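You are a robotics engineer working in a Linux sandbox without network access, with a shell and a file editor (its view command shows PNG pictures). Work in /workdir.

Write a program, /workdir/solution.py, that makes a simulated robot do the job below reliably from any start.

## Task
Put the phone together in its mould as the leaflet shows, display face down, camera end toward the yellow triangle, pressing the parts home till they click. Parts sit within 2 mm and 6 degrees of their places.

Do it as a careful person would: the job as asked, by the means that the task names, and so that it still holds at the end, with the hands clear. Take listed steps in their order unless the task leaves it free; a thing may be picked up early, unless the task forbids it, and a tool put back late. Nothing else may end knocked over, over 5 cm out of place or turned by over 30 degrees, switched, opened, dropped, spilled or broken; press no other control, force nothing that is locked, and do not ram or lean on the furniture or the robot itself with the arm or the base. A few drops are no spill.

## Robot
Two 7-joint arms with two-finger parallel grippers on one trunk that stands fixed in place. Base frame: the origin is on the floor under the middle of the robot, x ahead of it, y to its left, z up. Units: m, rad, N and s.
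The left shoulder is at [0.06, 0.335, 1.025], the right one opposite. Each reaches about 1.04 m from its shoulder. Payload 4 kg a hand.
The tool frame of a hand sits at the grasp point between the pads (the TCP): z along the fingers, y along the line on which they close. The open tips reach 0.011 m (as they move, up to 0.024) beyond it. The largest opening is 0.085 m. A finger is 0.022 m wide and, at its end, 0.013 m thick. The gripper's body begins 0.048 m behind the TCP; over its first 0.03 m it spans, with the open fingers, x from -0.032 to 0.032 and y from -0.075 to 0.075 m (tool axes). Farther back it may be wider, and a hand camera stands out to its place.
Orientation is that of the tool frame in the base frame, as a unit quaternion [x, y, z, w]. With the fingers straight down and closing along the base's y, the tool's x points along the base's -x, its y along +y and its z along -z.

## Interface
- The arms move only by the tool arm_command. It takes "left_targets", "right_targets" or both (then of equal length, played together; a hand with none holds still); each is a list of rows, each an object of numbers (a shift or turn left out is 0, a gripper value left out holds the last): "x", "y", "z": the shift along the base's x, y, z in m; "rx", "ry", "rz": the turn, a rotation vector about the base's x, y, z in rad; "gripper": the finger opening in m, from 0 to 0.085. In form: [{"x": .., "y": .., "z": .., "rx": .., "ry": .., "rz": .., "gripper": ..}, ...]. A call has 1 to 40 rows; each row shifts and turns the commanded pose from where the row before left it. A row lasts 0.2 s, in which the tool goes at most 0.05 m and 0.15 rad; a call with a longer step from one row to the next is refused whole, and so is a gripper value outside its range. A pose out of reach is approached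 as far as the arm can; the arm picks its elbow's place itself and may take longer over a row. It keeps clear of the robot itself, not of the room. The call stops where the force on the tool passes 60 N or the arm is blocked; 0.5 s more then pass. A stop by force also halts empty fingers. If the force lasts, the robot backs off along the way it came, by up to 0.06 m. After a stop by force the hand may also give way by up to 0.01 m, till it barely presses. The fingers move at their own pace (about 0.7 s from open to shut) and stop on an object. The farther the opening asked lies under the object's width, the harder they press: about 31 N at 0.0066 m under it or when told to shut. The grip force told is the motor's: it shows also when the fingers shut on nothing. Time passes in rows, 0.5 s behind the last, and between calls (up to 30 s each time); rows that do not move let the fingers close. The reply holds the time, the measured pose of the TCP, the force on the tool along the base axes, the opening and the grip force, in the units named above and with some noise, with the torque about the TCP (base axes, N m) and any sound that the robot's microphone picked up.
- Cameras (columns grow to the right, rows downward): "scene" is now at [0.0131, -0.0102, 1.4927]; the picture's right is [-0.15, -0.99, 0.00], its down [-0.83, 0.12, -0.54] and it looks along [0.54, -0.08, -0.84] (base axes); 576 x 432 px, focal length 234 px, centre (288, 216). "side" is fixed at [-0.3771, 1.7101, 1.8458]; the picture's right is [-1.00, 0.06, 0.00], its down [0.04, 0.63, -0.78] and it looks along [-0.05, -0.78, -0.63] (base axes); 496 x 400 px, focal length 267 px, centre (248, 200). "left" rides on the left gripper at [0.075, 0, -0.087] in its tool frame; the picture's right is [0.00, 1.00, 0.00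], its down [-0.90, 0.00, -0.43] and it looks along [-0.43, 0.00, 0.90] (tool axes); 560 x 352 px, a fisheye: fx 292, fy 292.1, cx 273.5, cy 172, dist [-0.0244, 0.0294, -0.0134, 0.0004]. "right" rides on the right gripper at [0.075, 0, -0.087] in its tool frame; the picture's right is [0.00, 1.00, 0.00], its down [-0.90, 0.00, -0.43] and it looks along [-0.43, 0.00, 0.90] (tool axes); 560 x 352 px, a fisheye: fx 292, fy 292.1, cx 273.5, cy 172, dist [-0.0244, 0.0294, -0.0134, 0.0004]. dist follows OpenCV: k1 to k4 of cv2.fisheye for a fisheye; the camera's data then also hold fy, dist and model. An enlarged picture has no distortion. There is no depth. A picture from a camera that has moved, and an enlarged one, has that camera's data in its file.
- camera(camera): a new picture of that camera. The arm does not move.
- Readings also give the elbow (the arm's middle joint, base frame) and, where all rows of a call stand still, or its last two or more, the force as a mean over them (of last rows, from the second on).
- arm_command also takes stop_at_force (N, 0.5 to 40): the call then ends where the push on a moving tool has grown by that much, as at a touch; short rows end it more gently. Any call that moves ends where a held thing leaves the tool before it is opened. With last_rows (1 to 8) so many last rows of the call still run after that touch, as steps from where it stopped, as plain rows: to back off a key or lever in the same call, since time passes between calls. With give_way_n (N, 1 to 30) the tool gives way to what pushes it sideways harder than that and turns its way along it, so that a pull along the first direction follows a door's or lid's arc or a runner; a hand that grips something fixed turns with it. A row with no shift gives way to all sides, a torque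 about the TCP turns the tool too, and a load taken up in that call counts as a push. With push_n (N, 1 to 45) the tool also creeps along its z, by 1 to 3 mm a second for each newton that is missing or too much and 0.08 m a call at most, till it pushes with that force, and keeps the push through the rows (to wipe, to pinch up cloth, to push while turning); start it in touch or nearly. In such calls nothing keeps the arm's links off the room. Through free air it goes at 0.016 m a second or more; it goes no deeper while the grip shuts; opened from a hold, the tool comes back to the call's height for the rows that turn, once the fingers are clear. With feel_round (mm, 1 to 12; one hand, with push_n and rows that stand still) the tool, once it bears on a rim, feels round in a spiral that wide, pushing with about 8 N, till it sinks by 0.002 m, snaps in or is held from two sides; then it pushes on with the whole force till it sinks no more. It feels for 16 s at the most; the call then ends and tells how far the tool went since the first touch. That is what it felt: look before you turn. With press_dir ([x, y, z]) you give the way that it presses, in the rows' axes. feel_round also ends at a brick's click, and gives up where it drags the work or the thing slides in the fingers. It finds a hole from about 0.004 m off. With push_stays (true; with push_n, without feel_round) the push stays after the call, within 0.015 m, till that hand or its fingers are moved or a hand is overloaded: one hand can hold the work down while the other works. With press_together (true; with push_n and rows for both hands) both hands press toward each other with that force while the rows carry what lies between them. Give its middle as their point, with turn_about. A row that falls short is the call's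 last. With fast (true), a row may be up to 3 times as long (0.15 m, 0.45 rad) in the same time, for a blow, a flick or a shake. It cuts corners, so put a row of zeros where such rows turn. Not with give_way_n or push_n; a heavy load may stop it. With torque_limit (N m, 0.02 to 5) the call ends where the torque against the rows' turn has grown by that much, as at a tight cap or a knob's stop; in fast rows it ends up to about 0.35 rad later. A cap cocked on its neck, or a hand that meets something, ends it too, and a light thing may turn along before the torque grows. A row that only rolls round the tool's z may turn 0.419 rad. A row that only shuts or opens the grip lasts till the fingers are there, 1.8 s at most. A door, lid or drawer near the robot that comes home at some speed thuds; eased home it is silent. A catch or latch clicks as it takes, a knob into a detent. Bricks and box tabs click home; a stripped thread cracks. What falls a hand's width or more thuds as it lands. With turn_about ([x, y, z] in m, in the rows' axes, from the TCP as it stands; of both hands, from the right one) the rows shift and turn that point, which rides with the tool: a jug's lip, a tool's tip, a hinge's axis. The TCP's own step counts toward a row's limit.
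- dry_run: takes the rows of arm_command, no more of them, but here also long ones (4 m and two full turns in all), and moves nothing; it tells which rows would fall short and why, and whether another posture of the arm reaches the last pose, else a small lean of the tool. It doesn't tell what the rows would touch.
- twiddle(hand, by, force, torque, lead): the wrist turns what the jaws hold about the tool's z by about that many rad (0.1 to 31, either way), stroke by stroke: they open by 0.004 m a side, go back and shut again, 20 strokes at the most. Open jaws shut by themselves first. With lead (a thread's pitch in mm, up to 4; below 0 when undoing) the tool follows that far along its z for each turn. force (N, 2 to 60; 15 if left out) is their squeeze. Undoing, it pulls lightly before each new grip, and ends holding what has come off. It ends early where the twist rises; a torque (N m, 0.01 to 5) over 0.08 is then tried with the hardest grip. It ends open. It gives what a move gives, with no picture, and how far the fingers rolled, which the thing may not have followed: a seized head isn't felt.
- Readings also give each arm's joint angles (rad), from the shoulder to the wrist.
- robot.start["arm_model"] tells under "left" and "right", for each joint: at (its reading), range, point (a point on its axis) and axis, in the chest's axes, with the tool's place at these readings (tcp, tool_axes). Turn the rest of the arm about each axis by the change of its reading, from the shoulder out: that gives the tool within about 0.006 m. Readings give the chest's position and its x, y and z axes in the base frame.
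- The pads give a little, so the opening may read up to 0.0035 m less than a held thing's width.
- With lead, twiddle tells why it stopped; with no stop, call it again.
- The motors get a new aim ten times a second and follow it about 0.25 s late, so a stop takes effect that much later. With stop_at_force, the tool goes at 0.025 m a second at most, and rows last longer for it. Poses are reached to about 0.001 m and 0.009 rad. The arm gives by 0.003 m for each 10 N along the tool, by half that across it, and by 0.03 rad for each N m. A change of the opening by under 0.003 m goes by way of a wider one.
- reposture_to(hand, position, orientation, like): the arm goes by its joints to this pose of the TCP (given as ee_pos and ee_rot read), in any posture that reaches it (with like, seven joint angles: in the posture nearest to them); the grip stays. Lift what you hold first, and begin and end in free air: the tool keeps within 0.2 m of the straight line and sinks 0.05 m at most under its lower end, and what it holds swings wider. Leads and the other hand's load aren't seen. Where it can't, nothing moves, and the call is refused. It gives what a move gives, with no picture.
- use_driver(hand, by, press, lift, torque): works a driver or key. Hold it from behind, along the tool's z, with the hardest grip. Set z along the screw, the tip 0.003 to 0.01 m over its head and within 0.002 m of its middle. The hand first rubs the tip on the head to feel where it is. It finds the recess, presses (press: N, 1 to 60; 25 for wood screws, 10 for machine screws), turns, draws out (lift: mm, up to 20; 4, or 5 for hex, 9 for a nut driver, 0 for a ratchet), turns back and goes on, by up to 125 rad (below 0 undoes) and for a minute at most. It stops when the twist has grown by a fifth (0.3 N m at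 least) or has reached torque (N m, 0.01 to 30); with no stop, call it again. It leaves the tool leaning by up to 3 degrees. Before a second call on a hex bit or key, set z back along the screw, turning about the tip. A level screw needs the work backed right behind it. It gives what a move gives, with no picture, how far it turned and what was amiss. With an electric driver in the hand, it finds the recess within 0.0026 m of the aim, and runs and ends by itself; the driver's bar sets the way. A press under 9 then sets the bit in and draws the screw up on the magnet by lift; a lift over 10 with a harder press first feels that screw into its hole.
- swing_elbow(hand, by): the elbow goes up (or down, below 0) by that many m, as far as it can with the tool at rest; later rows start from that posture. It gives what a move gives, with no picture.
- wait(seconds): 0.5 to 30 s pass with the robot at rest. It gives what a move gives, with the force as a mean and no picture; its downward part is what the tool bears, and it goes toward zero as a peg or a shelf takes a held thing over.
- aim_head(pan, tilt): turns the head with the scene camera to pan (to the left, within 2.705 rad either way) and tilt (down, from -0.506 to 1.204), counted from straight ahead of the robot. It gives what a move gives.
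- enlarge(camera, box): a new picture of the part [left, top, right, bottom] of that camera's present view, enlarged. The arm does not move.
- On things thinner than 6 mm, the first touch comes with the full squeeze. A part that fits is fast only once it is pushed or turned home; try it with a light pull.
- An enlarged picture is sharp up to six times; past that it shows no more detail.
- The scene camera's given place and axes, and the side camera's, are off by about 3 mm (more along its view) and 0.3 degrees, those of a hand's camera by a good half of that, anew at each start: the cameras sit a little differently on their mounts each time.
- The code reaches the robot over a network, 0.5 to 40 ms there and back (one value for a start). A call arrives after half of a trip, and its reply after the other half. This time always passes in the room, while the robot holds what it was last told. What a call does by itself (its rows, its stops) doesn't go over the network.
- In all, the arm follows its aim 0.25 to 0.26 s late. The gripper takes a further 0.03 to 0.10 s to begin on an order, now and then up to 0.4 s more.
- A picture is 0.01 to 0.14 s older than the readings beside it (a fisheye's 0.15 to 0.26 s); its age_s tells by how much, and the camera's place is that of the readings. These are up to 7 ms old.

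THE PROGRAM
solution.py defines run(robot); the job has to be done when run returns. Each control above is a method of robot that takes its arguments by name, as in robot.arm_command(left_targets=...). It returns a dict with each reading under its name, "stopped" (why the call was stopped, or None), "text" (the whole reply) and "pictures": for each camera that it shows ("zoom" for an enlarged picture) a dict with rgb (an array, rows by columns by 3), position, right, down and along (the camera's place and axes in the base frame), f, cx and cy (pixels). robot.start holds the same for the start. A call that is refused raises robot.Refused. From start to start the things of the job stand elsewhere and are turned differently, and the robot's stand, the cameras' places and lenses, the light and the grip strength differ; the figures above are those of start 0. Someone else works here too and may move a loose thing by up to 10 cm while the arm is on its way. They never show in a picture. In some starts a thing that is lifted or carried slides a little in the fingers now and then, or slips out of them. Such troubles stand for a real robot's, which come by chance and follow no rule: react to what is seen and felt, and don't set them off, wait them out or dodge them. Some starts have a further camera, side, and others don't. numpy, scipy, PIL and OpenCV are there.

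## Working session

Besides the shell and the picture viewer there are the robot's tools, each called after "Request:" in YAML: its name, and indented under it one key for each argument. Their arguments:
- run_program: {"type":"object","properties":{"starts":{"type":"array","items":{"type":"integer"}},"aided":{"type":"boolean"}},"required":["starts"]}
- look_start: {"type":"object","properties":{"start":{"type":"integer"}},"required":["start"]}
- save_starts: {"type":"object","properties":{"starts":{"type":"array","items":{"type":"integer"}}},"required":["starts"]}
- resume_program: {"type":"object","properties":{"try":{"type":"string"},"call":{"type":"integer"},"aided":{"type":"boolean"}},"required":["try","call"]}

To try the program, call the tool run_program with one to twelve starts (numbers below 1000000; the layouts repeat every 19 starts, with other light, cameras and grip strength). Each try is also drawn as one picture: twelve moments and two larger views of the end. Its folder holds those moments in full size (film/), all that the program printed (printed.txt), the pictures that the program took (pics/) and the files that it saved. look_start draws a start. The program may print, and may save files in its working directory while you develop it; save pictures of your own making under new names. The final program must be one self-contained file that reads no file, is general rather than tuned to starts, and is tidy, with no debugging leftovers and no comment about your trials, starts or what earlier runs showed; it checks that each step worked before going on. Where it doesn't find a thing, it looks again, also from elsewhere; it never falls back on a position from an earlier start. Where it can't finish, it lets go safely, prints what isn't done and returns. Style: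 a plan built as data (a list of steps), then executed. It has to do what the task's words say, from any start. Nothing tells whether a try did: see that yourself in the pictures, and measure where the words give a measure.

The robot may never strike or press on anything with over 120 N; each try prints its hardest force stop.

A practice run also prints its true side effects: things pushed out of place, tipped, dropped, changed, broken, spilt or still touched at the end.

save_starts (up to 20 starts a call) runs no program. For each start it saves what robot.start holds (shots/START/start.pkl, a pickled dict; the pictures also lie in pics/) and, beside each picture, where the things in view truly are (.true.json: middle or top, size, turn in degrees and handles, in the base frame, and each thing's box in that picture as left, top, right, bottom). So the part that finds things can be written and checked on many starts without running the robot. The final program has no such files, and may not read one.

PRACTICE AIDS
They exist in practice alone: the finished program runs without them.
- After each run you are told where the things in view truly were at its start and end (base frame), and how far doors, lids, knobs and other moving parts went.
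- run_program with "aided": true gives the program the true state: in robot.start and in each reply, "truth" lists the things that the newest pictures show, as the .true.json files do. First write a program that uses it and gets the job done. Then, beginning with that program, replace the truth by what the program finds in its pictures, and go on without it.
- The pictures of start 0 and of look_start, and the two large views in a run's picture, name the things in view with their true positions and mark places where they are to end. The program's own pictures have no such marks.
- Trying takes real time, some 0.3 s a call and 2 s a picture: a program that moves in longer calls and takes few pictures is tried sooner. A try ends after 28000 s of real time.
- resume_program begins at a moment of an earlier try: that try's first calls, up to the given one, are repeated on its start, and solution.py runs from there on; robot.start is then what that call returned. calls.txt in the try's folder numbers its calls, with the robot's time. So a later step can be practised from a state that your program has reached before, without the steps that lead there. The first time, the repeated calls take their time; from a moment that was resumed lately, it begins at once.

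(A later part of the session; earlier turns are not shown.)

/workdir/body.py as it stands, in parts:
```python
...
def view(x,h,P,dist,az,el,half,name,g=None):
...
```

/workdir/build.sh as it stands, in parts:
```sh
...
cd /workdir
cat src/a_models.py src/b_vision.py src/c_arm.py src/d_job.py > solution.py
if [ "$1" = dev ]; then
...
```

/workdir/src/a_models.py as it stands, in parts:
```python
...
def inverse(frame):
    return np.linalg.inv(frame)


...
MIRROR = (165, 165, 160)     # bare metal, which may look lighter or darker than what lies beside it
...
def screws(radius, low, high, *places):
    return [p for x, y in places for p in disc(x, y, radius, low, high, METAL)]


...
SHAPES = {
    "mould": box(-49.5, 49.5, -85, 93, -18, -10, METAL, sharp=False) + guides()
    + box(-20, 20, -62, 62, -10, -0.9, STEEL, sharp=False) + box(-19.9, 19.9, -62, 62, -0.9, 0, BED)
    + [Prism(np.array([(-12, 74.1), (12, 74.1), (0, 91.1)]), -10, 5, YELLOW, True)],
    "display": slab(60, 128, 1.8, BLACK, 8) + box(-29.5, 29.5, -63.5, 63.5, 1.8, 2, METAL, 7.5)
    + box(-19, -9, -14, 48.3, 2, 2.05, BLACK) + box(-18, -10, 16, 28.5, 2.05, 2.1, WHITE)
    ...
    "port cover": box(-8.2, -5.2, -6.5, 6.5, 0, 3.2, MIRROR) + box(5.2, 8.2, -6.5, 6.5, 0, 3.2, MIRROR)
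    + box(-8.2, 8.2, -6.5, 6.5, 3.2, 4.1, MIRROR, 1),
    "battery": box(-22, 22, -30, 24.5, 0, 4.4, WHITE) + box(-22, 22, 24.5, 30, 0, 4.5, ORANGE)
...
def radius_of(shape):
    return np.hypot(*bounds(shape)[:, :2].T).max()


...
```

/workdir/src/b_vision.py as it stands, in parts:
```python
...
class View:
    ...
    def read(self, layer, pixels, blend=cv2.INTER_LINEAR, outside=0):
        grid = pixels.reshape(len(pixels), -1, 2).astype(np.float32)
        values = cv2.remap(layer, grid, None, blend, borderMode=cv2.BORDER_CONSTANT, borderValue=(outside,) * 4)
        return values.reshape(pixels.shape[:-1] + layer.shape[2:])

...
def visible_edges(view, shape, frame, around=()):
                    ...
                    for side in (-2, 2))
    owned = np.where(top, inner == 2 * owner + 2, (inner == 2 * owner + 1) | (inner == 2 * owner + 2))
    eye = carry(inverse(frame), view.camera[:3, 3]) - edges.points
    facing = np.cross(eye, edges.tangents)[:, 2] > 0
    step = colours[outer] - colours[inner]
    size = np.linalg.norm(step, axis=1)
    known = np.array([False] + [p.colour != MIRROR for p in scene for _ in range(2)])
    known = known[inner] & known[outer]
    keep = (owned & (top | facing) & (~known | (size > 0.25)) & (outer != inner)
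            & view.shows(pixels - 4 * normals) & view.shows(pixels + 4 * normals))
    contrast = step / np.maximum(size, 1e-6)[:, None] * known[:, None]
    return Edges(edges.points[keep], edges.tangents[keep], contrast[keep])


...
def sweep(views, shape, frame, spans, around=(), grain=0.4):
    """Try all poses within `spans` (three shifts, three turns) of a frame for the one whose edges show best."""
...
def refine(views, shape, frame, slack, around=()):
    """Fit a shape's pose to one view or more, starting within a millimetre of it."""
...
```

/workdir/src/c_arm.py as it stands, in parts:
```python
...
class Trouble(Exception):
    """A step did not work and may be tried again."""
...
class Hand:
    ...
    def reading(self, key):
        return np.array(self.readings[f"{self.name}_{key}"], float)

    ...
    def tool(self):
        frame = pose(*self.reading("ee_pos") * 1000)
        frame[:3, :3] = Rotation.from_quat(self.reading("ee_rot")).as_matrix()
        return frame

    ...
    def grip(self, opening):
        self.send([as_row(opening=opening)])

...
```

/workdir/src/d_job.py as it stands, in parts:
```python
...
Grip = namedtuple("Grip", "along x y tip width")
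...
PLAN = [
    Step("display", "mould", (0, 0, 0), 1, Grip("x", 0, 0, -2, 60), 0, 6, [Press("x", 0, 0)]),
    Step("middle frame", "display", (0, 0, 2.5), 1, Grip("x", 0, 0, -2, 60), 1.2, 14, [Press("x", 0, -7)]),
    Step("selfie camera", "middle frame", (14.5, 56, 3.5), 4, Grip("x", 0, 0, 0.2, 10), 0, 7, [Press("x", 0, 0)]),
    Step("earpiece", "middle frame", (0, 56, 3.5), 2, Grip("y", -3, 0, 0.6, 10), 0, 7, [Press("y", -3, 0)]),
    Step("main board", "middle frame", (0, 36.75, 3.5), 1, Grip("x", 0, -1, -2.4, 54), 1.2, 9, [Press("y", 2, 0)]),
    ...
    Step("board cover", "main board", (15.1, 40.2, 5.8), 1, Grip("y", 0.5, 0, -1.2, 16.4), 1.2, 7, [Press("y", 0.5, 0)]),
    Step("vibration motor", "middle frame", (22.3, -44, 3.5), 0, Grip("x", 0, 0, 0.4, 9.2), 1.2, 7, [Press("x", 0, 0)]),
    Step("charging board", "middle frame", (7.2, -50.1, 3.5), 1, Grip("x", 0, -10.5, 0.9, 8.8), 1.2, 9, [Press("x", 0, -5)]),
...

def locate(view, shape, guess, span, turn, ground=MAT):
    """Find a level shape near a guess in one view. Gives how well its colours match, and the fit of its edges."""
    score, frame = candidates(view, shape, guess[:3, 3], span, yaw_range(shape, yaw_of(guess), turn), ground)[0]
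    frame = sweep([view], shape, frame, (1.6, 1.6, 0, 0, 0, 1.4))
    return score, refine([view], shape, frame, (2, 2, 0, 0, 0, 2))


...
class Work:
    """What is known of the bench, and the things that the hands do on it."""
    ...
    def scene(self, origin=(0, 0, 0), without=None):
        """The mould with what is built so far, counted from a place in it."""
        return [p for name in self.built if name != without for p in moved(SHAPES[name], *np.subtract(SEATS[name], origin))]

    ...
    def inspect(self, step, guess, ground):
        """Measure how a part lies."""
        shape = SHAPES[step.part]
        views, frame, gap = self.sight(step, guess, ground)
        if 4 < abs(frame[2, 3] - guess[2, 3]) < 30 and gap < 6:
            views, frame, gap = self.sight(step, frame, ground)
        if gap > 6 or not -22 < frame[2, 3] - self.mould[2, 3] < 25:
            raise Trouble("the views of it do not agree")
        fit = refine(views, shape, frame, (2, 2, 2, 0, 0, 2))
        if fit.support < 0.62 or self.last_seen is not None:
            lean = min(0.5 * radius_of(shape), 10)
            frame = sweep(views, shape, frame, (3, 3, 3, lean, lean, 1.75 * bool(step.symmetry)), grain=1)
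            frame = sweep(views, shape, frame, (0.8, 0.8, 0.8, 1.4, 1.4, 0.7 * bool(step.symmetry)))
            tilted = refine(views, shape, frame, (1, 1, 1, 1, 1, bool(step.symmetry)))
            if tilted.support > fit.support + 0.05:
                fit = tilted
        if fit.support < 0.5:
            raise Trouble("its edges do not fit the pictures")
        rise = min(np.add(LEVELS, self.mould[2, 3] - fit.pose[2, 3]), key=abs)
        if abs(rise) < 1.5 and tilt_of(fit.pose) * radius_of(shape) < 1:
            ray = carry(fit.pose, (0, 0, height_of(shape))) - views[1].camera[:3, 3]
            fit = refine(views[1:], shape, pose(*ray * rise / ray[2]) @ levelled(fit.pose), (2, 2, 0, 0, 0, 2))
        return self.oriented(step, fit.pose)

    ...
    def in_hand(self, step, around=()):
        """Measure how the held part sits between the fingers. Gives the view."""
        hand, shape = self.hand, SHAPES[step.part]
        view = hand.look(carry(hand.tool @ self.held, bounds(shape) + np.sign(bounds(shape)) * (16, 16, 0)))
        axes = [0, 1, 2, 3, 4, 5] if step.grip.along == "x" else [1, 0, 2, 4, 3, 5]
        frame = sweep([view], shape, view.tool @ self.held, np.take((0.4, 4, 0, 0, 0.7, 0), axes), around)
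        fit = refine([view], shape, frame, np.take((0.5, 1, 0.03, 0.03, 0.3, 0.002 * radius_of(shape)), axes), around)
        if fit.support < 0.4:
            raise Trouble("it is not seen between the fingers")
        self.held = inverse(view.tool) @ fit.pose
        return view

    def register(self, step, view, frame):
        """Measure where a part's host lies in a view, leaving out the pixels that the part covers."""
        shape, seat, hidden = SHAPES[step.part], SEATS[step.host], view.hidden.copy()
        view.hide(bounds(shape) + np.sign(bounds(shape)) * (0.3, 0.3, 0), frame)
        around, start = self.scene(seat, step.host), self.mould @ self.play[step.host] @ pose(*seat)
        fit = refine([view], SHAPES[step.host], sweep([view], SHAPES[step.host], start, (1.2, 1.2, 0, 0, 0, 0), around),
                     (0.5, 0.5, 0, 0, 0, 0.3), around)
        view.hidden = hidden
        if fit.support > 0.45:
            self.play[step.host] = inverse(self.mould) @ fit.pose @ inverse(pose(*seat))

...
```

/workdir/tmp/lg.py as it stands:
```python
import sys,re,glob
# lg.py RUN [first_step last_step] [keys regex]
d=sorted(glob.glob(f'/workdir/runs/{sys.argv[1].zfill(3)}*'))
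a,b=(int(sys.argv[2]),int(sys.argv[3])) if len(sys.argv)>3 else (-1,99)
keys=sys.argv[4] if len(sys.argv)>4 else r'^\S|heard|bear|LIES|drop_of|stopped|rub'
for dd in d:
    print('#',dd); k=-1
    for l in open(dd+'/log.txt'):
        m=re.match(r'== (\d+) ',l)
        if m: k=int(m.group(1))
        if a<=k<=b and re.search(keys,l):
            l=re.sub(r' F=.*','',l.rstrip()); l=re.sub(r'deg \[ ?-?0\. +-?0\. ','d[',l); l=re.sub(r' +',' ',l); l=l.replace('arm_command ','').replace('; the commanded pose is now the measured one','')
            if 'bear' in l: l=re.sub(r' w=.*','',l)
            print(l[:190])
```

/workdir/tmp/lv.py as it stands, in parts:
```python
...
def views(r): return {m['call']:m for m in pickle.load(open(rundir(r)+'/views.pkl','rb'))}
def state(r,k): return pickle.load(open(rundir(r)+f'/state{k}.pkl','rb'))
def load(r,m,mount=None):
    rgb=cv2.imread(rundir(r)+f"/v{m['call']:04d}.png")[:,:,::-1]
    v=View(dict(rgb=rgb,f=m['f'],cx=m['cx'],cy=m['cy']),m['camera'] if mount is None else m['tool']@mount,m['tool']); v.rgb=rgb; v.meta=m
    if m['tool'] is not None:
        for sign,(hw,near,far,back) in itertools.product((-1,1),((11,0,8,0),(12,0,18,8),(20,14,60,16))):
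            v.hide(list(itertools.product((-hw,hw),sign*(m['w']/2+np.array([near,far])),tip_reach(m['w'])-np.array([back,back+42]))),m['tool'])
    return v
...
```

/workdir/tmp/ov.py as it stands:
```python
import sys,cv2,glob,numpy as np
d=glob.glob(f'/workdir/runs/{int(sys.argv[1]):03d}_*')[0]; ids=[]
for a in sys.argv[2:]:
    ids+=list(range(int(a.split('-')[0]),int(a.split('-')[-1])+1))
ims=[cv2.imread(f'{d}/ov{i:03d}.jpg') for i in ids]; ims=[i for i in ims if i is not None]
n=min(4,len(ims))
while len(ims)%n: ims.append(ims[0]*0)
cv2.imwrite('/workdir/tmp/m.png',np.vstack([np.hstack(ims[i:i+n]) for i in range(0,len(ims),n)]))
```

View /workdir/tmp/m.png

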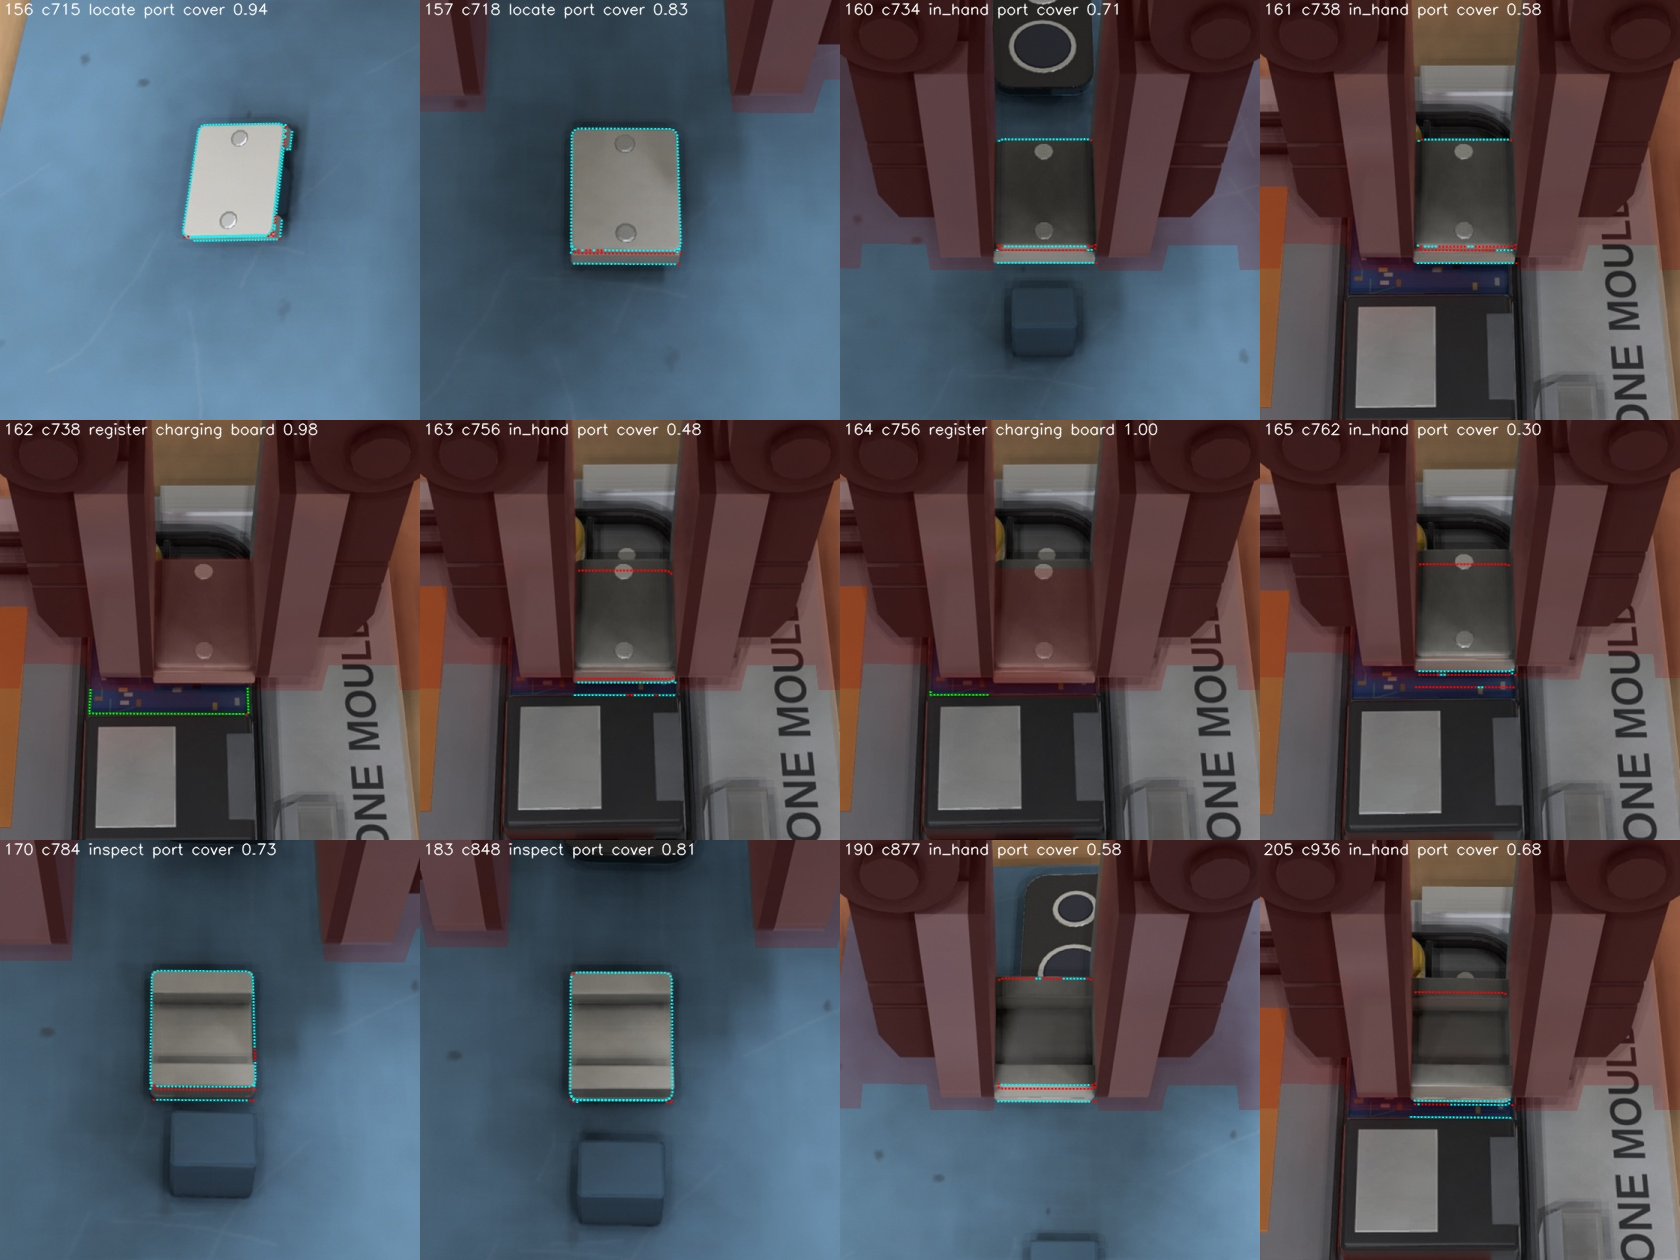

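```bash
cd /workdir
python3 - <<'E'
p='src/a_models.py'; s=open(p).read()
s=s.replace('''3.2, 4.1, MIRROR, 1),''','''3.2, 4.1, MIRROR, 1) + screws(1.2, 4.1, 4.3, (-6, 0), (6, 0)),''')
open(p,'w').write(s)
p='src/b_vision.py'; s=open(p).read()
s=s.replace("(~known | (size > 0.25))","((outer == 0) | (size > 0.25) | (top & ~known))")
open(p,'w').write(s)
p='src/d_job.py'; s=open(p).read()
s=s.replace('Grip("x", 0, 0, 0.4, 9.2), 1.2, 7','Grip("x", 0, 0, 0.4, 9.2), 0, 7')
a=s.index('        axes = [0, 1, 2'); b=s.index('    def register(')
s=s[:a]+'''        axes, frame = [0, 1, 2, 3, 4, 5] if step.grip.along == "x" else [1, 0, 2, 4, 3, 5], view.tool @ self.held
        slack = np.take((0.4, 0.4, 0.03, 0.03, 0.3, 0.002 * radius_of(shape)), axes)
        fit = refine([view], shape, frame, slack, around)
        slid = sweep([view], shape, frame, np.take((0.4, 8, 0, 0, 0.7, 0), axes), around)
        if not np.allclose(slid, frame):
            fit = better(fit, refine([view], shape, slid, slack, around), 0.1)
        if fit.support > 0.45:
            self.held = inverse(view.tool) @ fit.pose
        elif hand.reading("finger_force") < 4:
            raise Trouble("it is not between the fingers")
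        return view

'''+s[b:]
s=s.replace('''            tilted = refine(views, shape, frame, (1, 1, 1, 1, 1, bool(step.symmetry)))
            if tilted.support > fit.support + 0.05:
                fit = tilted
''','''            fit = better(fit, refine(views, shape, frame, (1, 1, 1, 1, 1, bool(step.symmetry))), 0.05)
''')
s=s.replace('''def locate(''','''def better(plain, other, margin):
    """The plainer of two fits, unless the other is clearly better."""
    return other if other.support > plain.support + margin else plain


def locate(''')
open(p,'w').write(s)
E
cat > tmp/t7.py <<'E'
exec(open('/workdir/tmp/lv.py').read())
V=views(26); st=state(26,11); step=PLAN[11]; shape=SHAPES[step.part]
w=Work.__new__(Work); w.built=['mould']+[s.part for s in PLAN[:11]]
held=None; ims=[]
for c in (734,738,756,762):
    m=V[c]; v=load(26,m); f=[x for x in m['fits'] if x[0]=='in_hand'][0]
    if held is None: held=inverse(v.tool)@f[3]
    z=(inverse(st['moulds']['right'])@v.tool@held)[2,3]
    around=() if c==734 else w.scene(np.add(step.seat,(0,0,z-step.seat[2])))
    axes=[1,0,2,4,3,5]; frame=v.tool@held; slack=np.take((0.4,0.4,0.03,0.03,0.3,0.002*radius_of(shape)),axes)
    a=refine([v],shape,frame,slack,around); sl=sweep([v],shape,frame,np.take((0.4,8,0,0,0.7,0),axes),around); b=refine([v],shape,sl,slack,around)
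    print(c,a.support,(inverse(frame)@a.pose)[:3,3],b.support,(inverse(frame)@b.pose)[:3,3])
for c in (715,718,784,848):
    m=V[c]; v=load(26,m); f=m['fits'][-1]; print(c,refine([v],shape,f[3],(1,1,0,0,0,1)).support)
E
python3 tmp/t7.py; ./build.sh dev 11 99 026_start0
```

```text
734 0.9166666666666666 [ 0.01  0.19 -0.  ] 0.9083333333333333 [ 0.01  0.27 -0.  ]
738 0.7428571428571429 [0.02 0.18 0.  ] 0.7572815533980582 [ 0.05  0.02 -0.  ]
756 0.8260869565217391 [-0.01  0.19  0.  ] 0.8173913043478261 [-0.01  0.27  0.  ]
762 0.8434782608695652 [0.02 0.18 0.  ] 0.8103448275862069 [0.03 0.26 0.  ]
715 0.9153846153846154
718 0.8808290155440415
784 0.8144329896907216
848 0.8010471204188482
1194 solution.py
```

Request:
resume_program:
  try: "026_start0"
  call: 712

```text
start 0: the program ran to its end; ended at 1350 s after 354 calls; force stops 0; side effects: none; picture: runs/027_start0/film.png
truly, at the start (base frame, m): cleaned display middle [0.438, 0.174, 0.754], turned -89.0 degrees; earpiece middle [0.421, -0.223, 0.755], turned -89.0 degrees; selfie camera middle [0.469, -0.222, 0.755], turned -89.0 degrees; vibration motor middle [0.517, -0.221, 0.755], turned -89.0 degrees; middle frame middle [0.439, 0.084, 0.755], turned -89.0 degrees; main board middle [0.548, 0.175, 0.754], turned -89.0 degrees; board cover middle [0.549, 0.085, 0.754], turned -89.0 degrees; small battery middle [0.622, 0.176, 0.755], turned -89.0 degrees; link cable middle [0.623, 0.086, 0.755], turned -89.0 degrees; phone back middle [0.463, -0.132, 0.756], turned -89.0 degrees; charging board middle [0.583, -0.116, 0.755], turned -89.0 degrees; main camera middle [0.584, -0.174, 0.755], turned -89.0 degrees; wide camera middle [0.585, -0.232, 0.755], turned -89.0 degrees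; loudspeaker middle [0.647, -0.115, 0.755], turned -89.0 degrees; port cover middle [0.648, -0.173, 0.755], turned -89.0 degrees; lens cover middle [0.649, -0.231, 0.754], turned -89.0 degrees
truly, at the end (base frame, m): cleaned display middle [0.505, -0.015, 0.759], turned -90.0 degrees; earpiece middle [0.561, -0.015, 0.764], turned -90.0 degrees; selfie camera middle [0.562, -0.03, 0.764], turned -90.0 degrees; vibration motor middle [0.516, -0.236, 0.747], turned 105.0 degrees; middle frame middle [0.505, -0.015, 0.762], turned -90.0 degrees; main board middle [0.542, -0.019, 0.764], turned -90.0 degrees; board cover middle [0.549, 0.085, 0.754], turned -89.0 degrees; small battery middle [0.498, -0.015, 0.764], turned -90.0 degrees; link cable middle [0.495, -0.019, 0.765], turned -88.0 degrees; phone back middle [0.463, -0.132, 0.756], turned -89.0 degrees; charging board middle [0.583, -0.117, 0.755], turned -89.0 degrees; main camera middle [0.543, 0.003, 0.767], turned -90.0 degrees; wide camera middle [0.544, -0.011, 0.766], turned -90.0 degrees; loudspeaker middle [0.455, -0.003, 0.764], turned -90.0 degrees; port cover middle [0.45, -0.022, 0.764], turned -90.0 degrees; lens cover middle [0.649, -0.231, 0.754], turned -89.0 degrees
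PROUD -0.17
PROUD 0.58
PROUD 0.02
PROUD -0.4
PROUD -0.59
link cable: it does not lie at its seat
link cable: the fingers met something on the way down
link cable: the fingers met something on the way down
link cable: the fingers did not close on it
link cable: the fingers did not close on it
link cable: the fingers met something on the way down
link cable: the fingers met something on the way down
Traceback (most recent call last):
<run_path>.Trouble: the link cable could not be put in
== done link cable calls 219 real 457s
```

```bash
cd /workdir; python3 tmp/lg.py 27 11 13 '^\S|in_hand|register|grip|examine|heard|settle|bear|drop' | cut -c1-130 | head -75 2>/dev/null
```

```text
# /workdir/runs/027_start0
== 11 port cover (call 712)
 [725] settle(5): 0.0 miss [ 0.31 -0.24 -0.22] [-1. -4. 0.] tips [159.79 142.43 -4.2 ] w=18.2 gf=0.1
 [726] grip(1): tips [159.79 142.43 -4.18] w=12.9 gf=15.2
 ov5 in_hand port cover s=0.94 at [158.92 142.73 23.5 ] deg [-0.51 0. 1.36] moved [-0.02 0.24 -0. ]
 ov6 in_hand port cover s=0.93 at [158.91 142.81 23.5 ] deg [-0.19 0.01 1.36] moved [-0.02 -0.08 -0. ]
 ov7 in_hand port cover s=0.73 at [ 4.61 -54.04 13.4 ] deg [-0.32 -0.16 0.06] moved [-0.02 0.01 0. ]
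 ov8 register charging board s=0.81 at [ 7.08 -49.56 3.5 ] d[ -0.16] moved [-0.1 0.01 -0. ]
 [734] drop_of(0): 3.09
 [739] settle(4): 0.0 miss [ 0.15 -0.19 -0.42] [6. 1. 2.] tips [ 8.17 -54.26 8.62] w=12.9 gf=15.5
 ov9 in_hand port cover s=0.78 at [ 6.75 -53.91 7.9 ] deg [-0.53 -0.33 -0.26] moved [-0.04 -0. 0. ]
 ov10 register charging board s=0.63 at [ 7.38 -49.56 3.5 ] d[ -0.38] moved [-0.11 0. -0. ]
 [741] drop_of(0): 3.09
 [757] settle(16): 0.0 miss [-0.08 -0.14 0.08] [-4. -6. 4.] tips [ 8.53 -54.03 8.12] w=12.9 gf=15.2
 ov11 in_hand port cover s=0.77 at [ 7.2 -53.78 7.41] deg [-0.95 0.23 -0.58] moved [-0. 0. 0.]
 ov12 register charging board s=0.80 at [ 7.3 -49.56 3.5 ] d[ -0.46] moved [-0.08 0. -0. ]
 [760] grip(1): tips [ 8.63 -54.12 7.84] w=15.1 gf=0.0
 ov13 register charging board s=0.30 at [ 7.38 -50.2 3.5 ] d[ -0.18] moved [0.09 0.56 0. ]
 ov14 examine port cover s=0.84 at [ 6.77 -52.2 5.5 ] deg [ 0.02 0.25 -0.43] moved [-0.11 0.05 -0. ]
 [764] examine(3): LIES [-0.51 1.65 1.2 ] deg [0.02 0.25 0.02]
 [766] grip(1): tips [ 6.62 -51.69 19.64] w=0.0 gf=25.3
 [768] settle(1): 0.0 miss [-0.27 -0.08 -0.04] [-8. -6. -2.] tips [ 6.68 -51.93 11.14] w=0.0 gf=25.0
 [772] bear(4): clicks 0 10.0/0 8.9/-0 7.8/2 7.7/5 tips [ 6.58 -51.68 7.74]
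PROUD -0.77
 [774] bear(2): clicks 0 7.6/7 7.5/10 tips [ 6.58 -51.68 7.54]
PROUD -0.87
 ov15 register charging board s=0.29 at [ 6.96 -50.72 3.5 ] d[-0.] moved [0.08 0.03 0. ]
 ov16 examine port cover s=0.86 at [ 6.62 -52.3 4.3 ] deg [ 0.02 0.16 -0.33] moved [ 0.15 -0.05 -0. ]
 [778] examine(3): LIES [-0.65 1.55 -0. ] deg [0.02 0.16 0.13]
== done port cover calls 66 real 154s
== 12 battery (call 778)
 [798] settle(9): 0.0 miss [ 0.45 -0.56 -0.02] [-0. -0. 2.] tips [-191.73 117.54 -3.38] w=49.0 gf=0.0
 [799] grip(1): tips [-191.73 117.54 -4.08] w=44.0 gf=14.8
 ov21 in_hand battery s=0.71 at [-191.2 119.47 23.41] deg [0.01 0.36 0.51] moved [-0.37 0.59 0.01]
 ov22 in_hand battery s=0.70 at [-191.22 119.48 23.41] deg [0.01 0.38 0.52] moved [0.01 0.21 0.01]
 ov23 in_hand battery s=0.70 at [ 0.36 -6.7 13.61] deg [0.01 0.61 0.04] moved [0.01 0.08 0. ]
 ov24 in_hand battery s=0.70 at [ 0.36 -6.72 13.61] deg [0.01 0.6 0.04] moved [0.01 0.46 0.01]
 ov25 register middle frame s=0.52 at [-0.22 1.11 2.5 ] d[ -0.18] moved [ 0.12 -0.18 0. ]
 [807] drop_of(0): 1.80
 [816] settle(8): 0.0 miss [0.02 0.01 0.09] [-0. 4. 0.] tips [ 0.12 -7.42 6.12] w=44.0 gf=15.2
 ov26 in_hand battery s=0.85 at [-0.16 -6.43 5.32] deg [ 0.24 0.6 -0.18] moved [-0.02 -0.02 0. ]
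 ov27 in_hand battery s=0.85 at [-0.16 -6.44 5.32] deg [ 0.24 0.6 -0.18] moved [-0.02 0.37 0. ]
 ov28 register middle frame s=0.52 at [-0.19 0.5 2.5 ] d[ -0.23] moved [ 0.03 -0.21 0. ]
 [818] drop_of(0): 1.80
 [819] settle(1): 0.0 miss [-0.1 0.06 0.28] [-0. -8. -3.] tips [ 0.21 -7.89 5.92] w=44.0 gf=14.8
 ov29 in_hand battery s=0.81 at [-0.07 -6.71 5.31] deg [-0.45 0.67 -0.06] moved [-0.01 -0.01 0. ]
 ov30 in_hand battery s=0.81 at [-0.07 -6.72 5.31] deg [-0.45 0.66 -0.06] moved [-0. 0.38 0. ]
 ov31 register middle frame s=0.57 at [-0.11 0.35 2.5 ] d[ -0.07] moved [ 0.08 -0.15 0. ]
 [821] drop_of(0): 1.80
 [823] settle(2): 0.0 miss [-0.21 0.24 0.08] [4. 4. 2.] tips [ 0.5 -7.92 6.12] w=44.0 gf=14.4
 ov32 in_hand battery s=0.81 at [ 0.12 -6.84 5.22] deg [ 0.23 0.47 -0.16] moved [-0.01 -0. 0. ]
 ov33 in_hand battery s=0.81 at [ 0.12 -6.85 5.23] deg [ 0.23 0.47 -0.16] moved [-0. 0.38 0. ]
 ov34 register middle frame s=0.56 at [-0.1 0.41 2.5 ] d[ -0.08] moved [0.01 0.06 0. ]
 [826] grip(1): tips [ 0.65 -7.92 6.41] w=45.3 gf=0.1
 ov35 register middle frame s=0.69 at [0.06 0.27 2.5 ] d[ -0.09] moved [-0.24 -0.13 0. ]
 ov36 examine battery s=0.83 at [ 0.32 -7.09 4.7 ] deg [ 0.03 -0.03 -0.09] moved [0.03 0.3 0. ]
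 [830] examine(3): LIES [0.27 0.04 1.2 ] deg [ 0.03 -0.03 0.01]
 [832] grip(1): tips [-1.43 -6.7 20.81] w=0.1 gf=24.8
 [836] settle(3): 0.0 miss [0.22 0.04 0.39] [ 6. 0. -3.] tips [ 0.36 -7.31 10.01] w=0.1 gf=24.8
 [839] ['heard: snap']
 [840] bear(4): clicks 1 9.0/0 8.7/2 8.3/3 8.3/5 tips [ 0.66 -6.86 8.31]
PROUD 0.5
 [843] bear(3): clicks 1 8.2/6 8.2/9 8.1/12 tips [ 0.86 -6.61 8.11]
PROUD 0.45
 ov37 register middle frame s=0.66 at [0.02 0.48 2.5 ] d[ -0.11] moved [-0.04 -0.2 0. ]
 ov38 examine battery s=0.85 at [ 0.03 -6.55 3.5 ] deg [-0.08 -0.03 0.03] moved [-0.02 0.58 0. ]
 [847] examine(3): LIES [0.02 0.38 0. ] deg [-0.08 -0.03 0.14]
== done battery calls 69 real 124s
== 13 link cable (call 847)
 [857] settle(2): 0.0 miss [ 0.35 -0.16 -0.29] [-2. 2. -0.] tips [-101.37 118.43 -5.47] w=16.4 gf=0.0
 [858] grip(1): tips [-101.37 118.58 -5.41] w=10.8 gf=17.1
 ov43 in_hand link cable s=0.83 at [-100.8 119.78 23.9 ] deg [-0.11 0.03 0.65] moved [-0.32 0.35 0. ]
 ov44 in_hand link cable s=0.82 at [-100.82 119.82 23.9 ] deg [-0.11 0.06 0.66] moved [ 0.05 -0. 0. ]
 ov45 in_hand link cable s=0.81 at [ 9.41 -6.88 15. ] deg [ 0. 0.2 -0.14] moved [-0.09 0.01 0. ]
 ov46 register middle frame s=0.59 at [-0.12 0.37 2.5 ] d[ -0.08] moved [-0.14 -0.11 0. ]
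```

```bash
cd /workdir && python3 tmp/lg.py 27 13 13 '^\S|in_hand|register|grip|examine|heard|settle|bear|drop|inspect' | cut -c1-130 | sed -n '8,46p'; rm -f tmp/m.png; python3 tmp/ov.py 27 43 45 46 $(grep -o "ov[0-9]* examine link" runs/027_start0/log.txt | head -2 | grep -o "[0-9]*") 21 28 38
```

```text
 ov44 in_hand link cable s=0.82 at [-100.82 119.82 23.9 ] deg [-0.11 0.06 0.66] moved [ 0.05 -0. 0. ]
 ov45 in_hand link cable s=0.81 at [ 9.41 -6.88 15. ] deg [ 0. 0.2 -0.14] moved [-0.09 0.01 0. ]
 ov46 register middle frame s=0.59 at [-0.12 0.37 2.5 ] d[ -0.08] moved [-0.14 -0.11 0. ]
 [866] drop_of(0): 3.51
 [871] settle(4): 0.0 miss [ 0.03 0.18 -0.09] [-4. 0. -1.] tips [10.32 -7.74 8.49] w=10.8 gf=17.2
 ov47 in_hand link cable s=0.75 at [ 9.95 -7.18 9. ] deg [ 0.01 0.28 -0.16] moved [0.14 0. 0. ]
 ov48 in_hand link cable s=0.80 at [ 9.89 -7.16 9. ] deg [ 0.01 1.33 -0.16] moved [0.09 0.01 0. ]
 ov49 register middle frame s=0.65 at [0.37 0.6 2.5 ] d[ -0.08] moved [ 0.08 -0.16 -0. ]
 [874] grip(1): tips [10.22 -7.74 8.59] w=12.7 gf=0.0
 ov50 register middle frame s=0.66 at [0.3 0.61 2.5 ] d[ -0.05] moved [-0.07 0.01 0. ]
 ov51 examine link cable s=0.75 at [ 9.72 -7.44 6.5 ] deg [0.05 0. 0.4 ] moved [-0.08 -0.53 0. ]
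 [878] examine(3): LIES [-0.42 -0.54 1.2 ] deg [0.05 0. 0.45]
 [880] grip(1): tips [ 9.26 -8.13 20.61] w=0.0 gf=24.9
 [881] settle(0): 0.0 miss [-0.25 -0.45 -0.31] [-6. 6. -4.] tips [ 9.27 -7.19 11.51] w=0.0 gf=25.4
 [885] bear(4): clicks 1 10.5/-0 9.3/-0 9.0/3 8.7/4 tips [ 9.42 -7.14 8.71]
PROUD 0.09
 [888] bear(3): clicks 1 8.6/5 8.5/7 8.3/11 tips [ 9.87 -6.6 8.31]
PROUD -0.17
 [891] grip(1): tips [ 9.13 21.46 20.71] w=0.0 gf=25.2
 [899] settle(7): 0.0 miss [ 0.16 -0.22 -0.11] [-3. -3. -1.] tips [ 9.53 22.4 11.31] w=0.0 gf=25.4
 [902] bear(3): clicks 1 10.1/1 9.5/1 9.2/4 tips [ 9.5 22.83 9.21]
PROUD 0.58
 [906] bear(4): clicks 1 9.0/5 8.7/7 8.6/9 8.5/10 tips [ 9.74 22.7 8.51]
PROUD 0.02
 [909] grip(1): tips [ 9.73 -37.14 21.81] w=0.0 gf=25.2
 [914] settle(4): 0.0 miss [-0.14 0.07 -0.31] [-3. -3. -1.] tips [ 9.76 -37.3 11.51] w=0.0 gf=25.4
 [918] bear(4): clicks 1 10.3/-0 9.1/0 8.6/0 8.2/4 tips [ 10.06 -37.01 8.21]
PROUD -0.4
 [921] bear(3): clicks 1 8.1/6 7.9/8 7.9/10 tips [ 10.1 -36.6 7.91]
PROUD -0.59
 ov52 register middle frame s=0.69 at [0.13 0.78 2.5 ] d[ -0.12] moved [-0.17 -0.23 0. ]
 ov53 examine link cable s=0.38 at [ 6.1 -9.15 5.3 ] deg [0.01 0. 1.3 ] moved [-1.24 -0.2 0. ]
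link cable: it does not lie at its seat
 ov58 inspect link cable s=0.82 at [ 5.84 -10.1 6.26] d[ -0.2] moved [-0.02 -0.07 0.12]
 ov59 inspect link cable s=0.83 at [ 5.85 -10.08 6.12] deg [ 0.78 0.22 -0.09] moved [-0.01 -0.05 -0.42]
 [945] settle(0): 2.5 miss [ 0.17 -0.23 -2.53] [4. 2. 1.] tips [ 5.6 -10.28 8.02] w=15.6 gf=0.1
link cable: the fingers met something on the way down
 ov64 inspect link cable s=0.74 at [ 5.73 -10.31 5.9 ] d[ -0.34] moved [ 0.01 -0.02 -1.22]
 ov65 inspect link cable s=0.77 at [ 5.72 -9.82 5.94] deg [ 1.44 0.2 -0.07] moved [-0. 0.06 -0.38]
```

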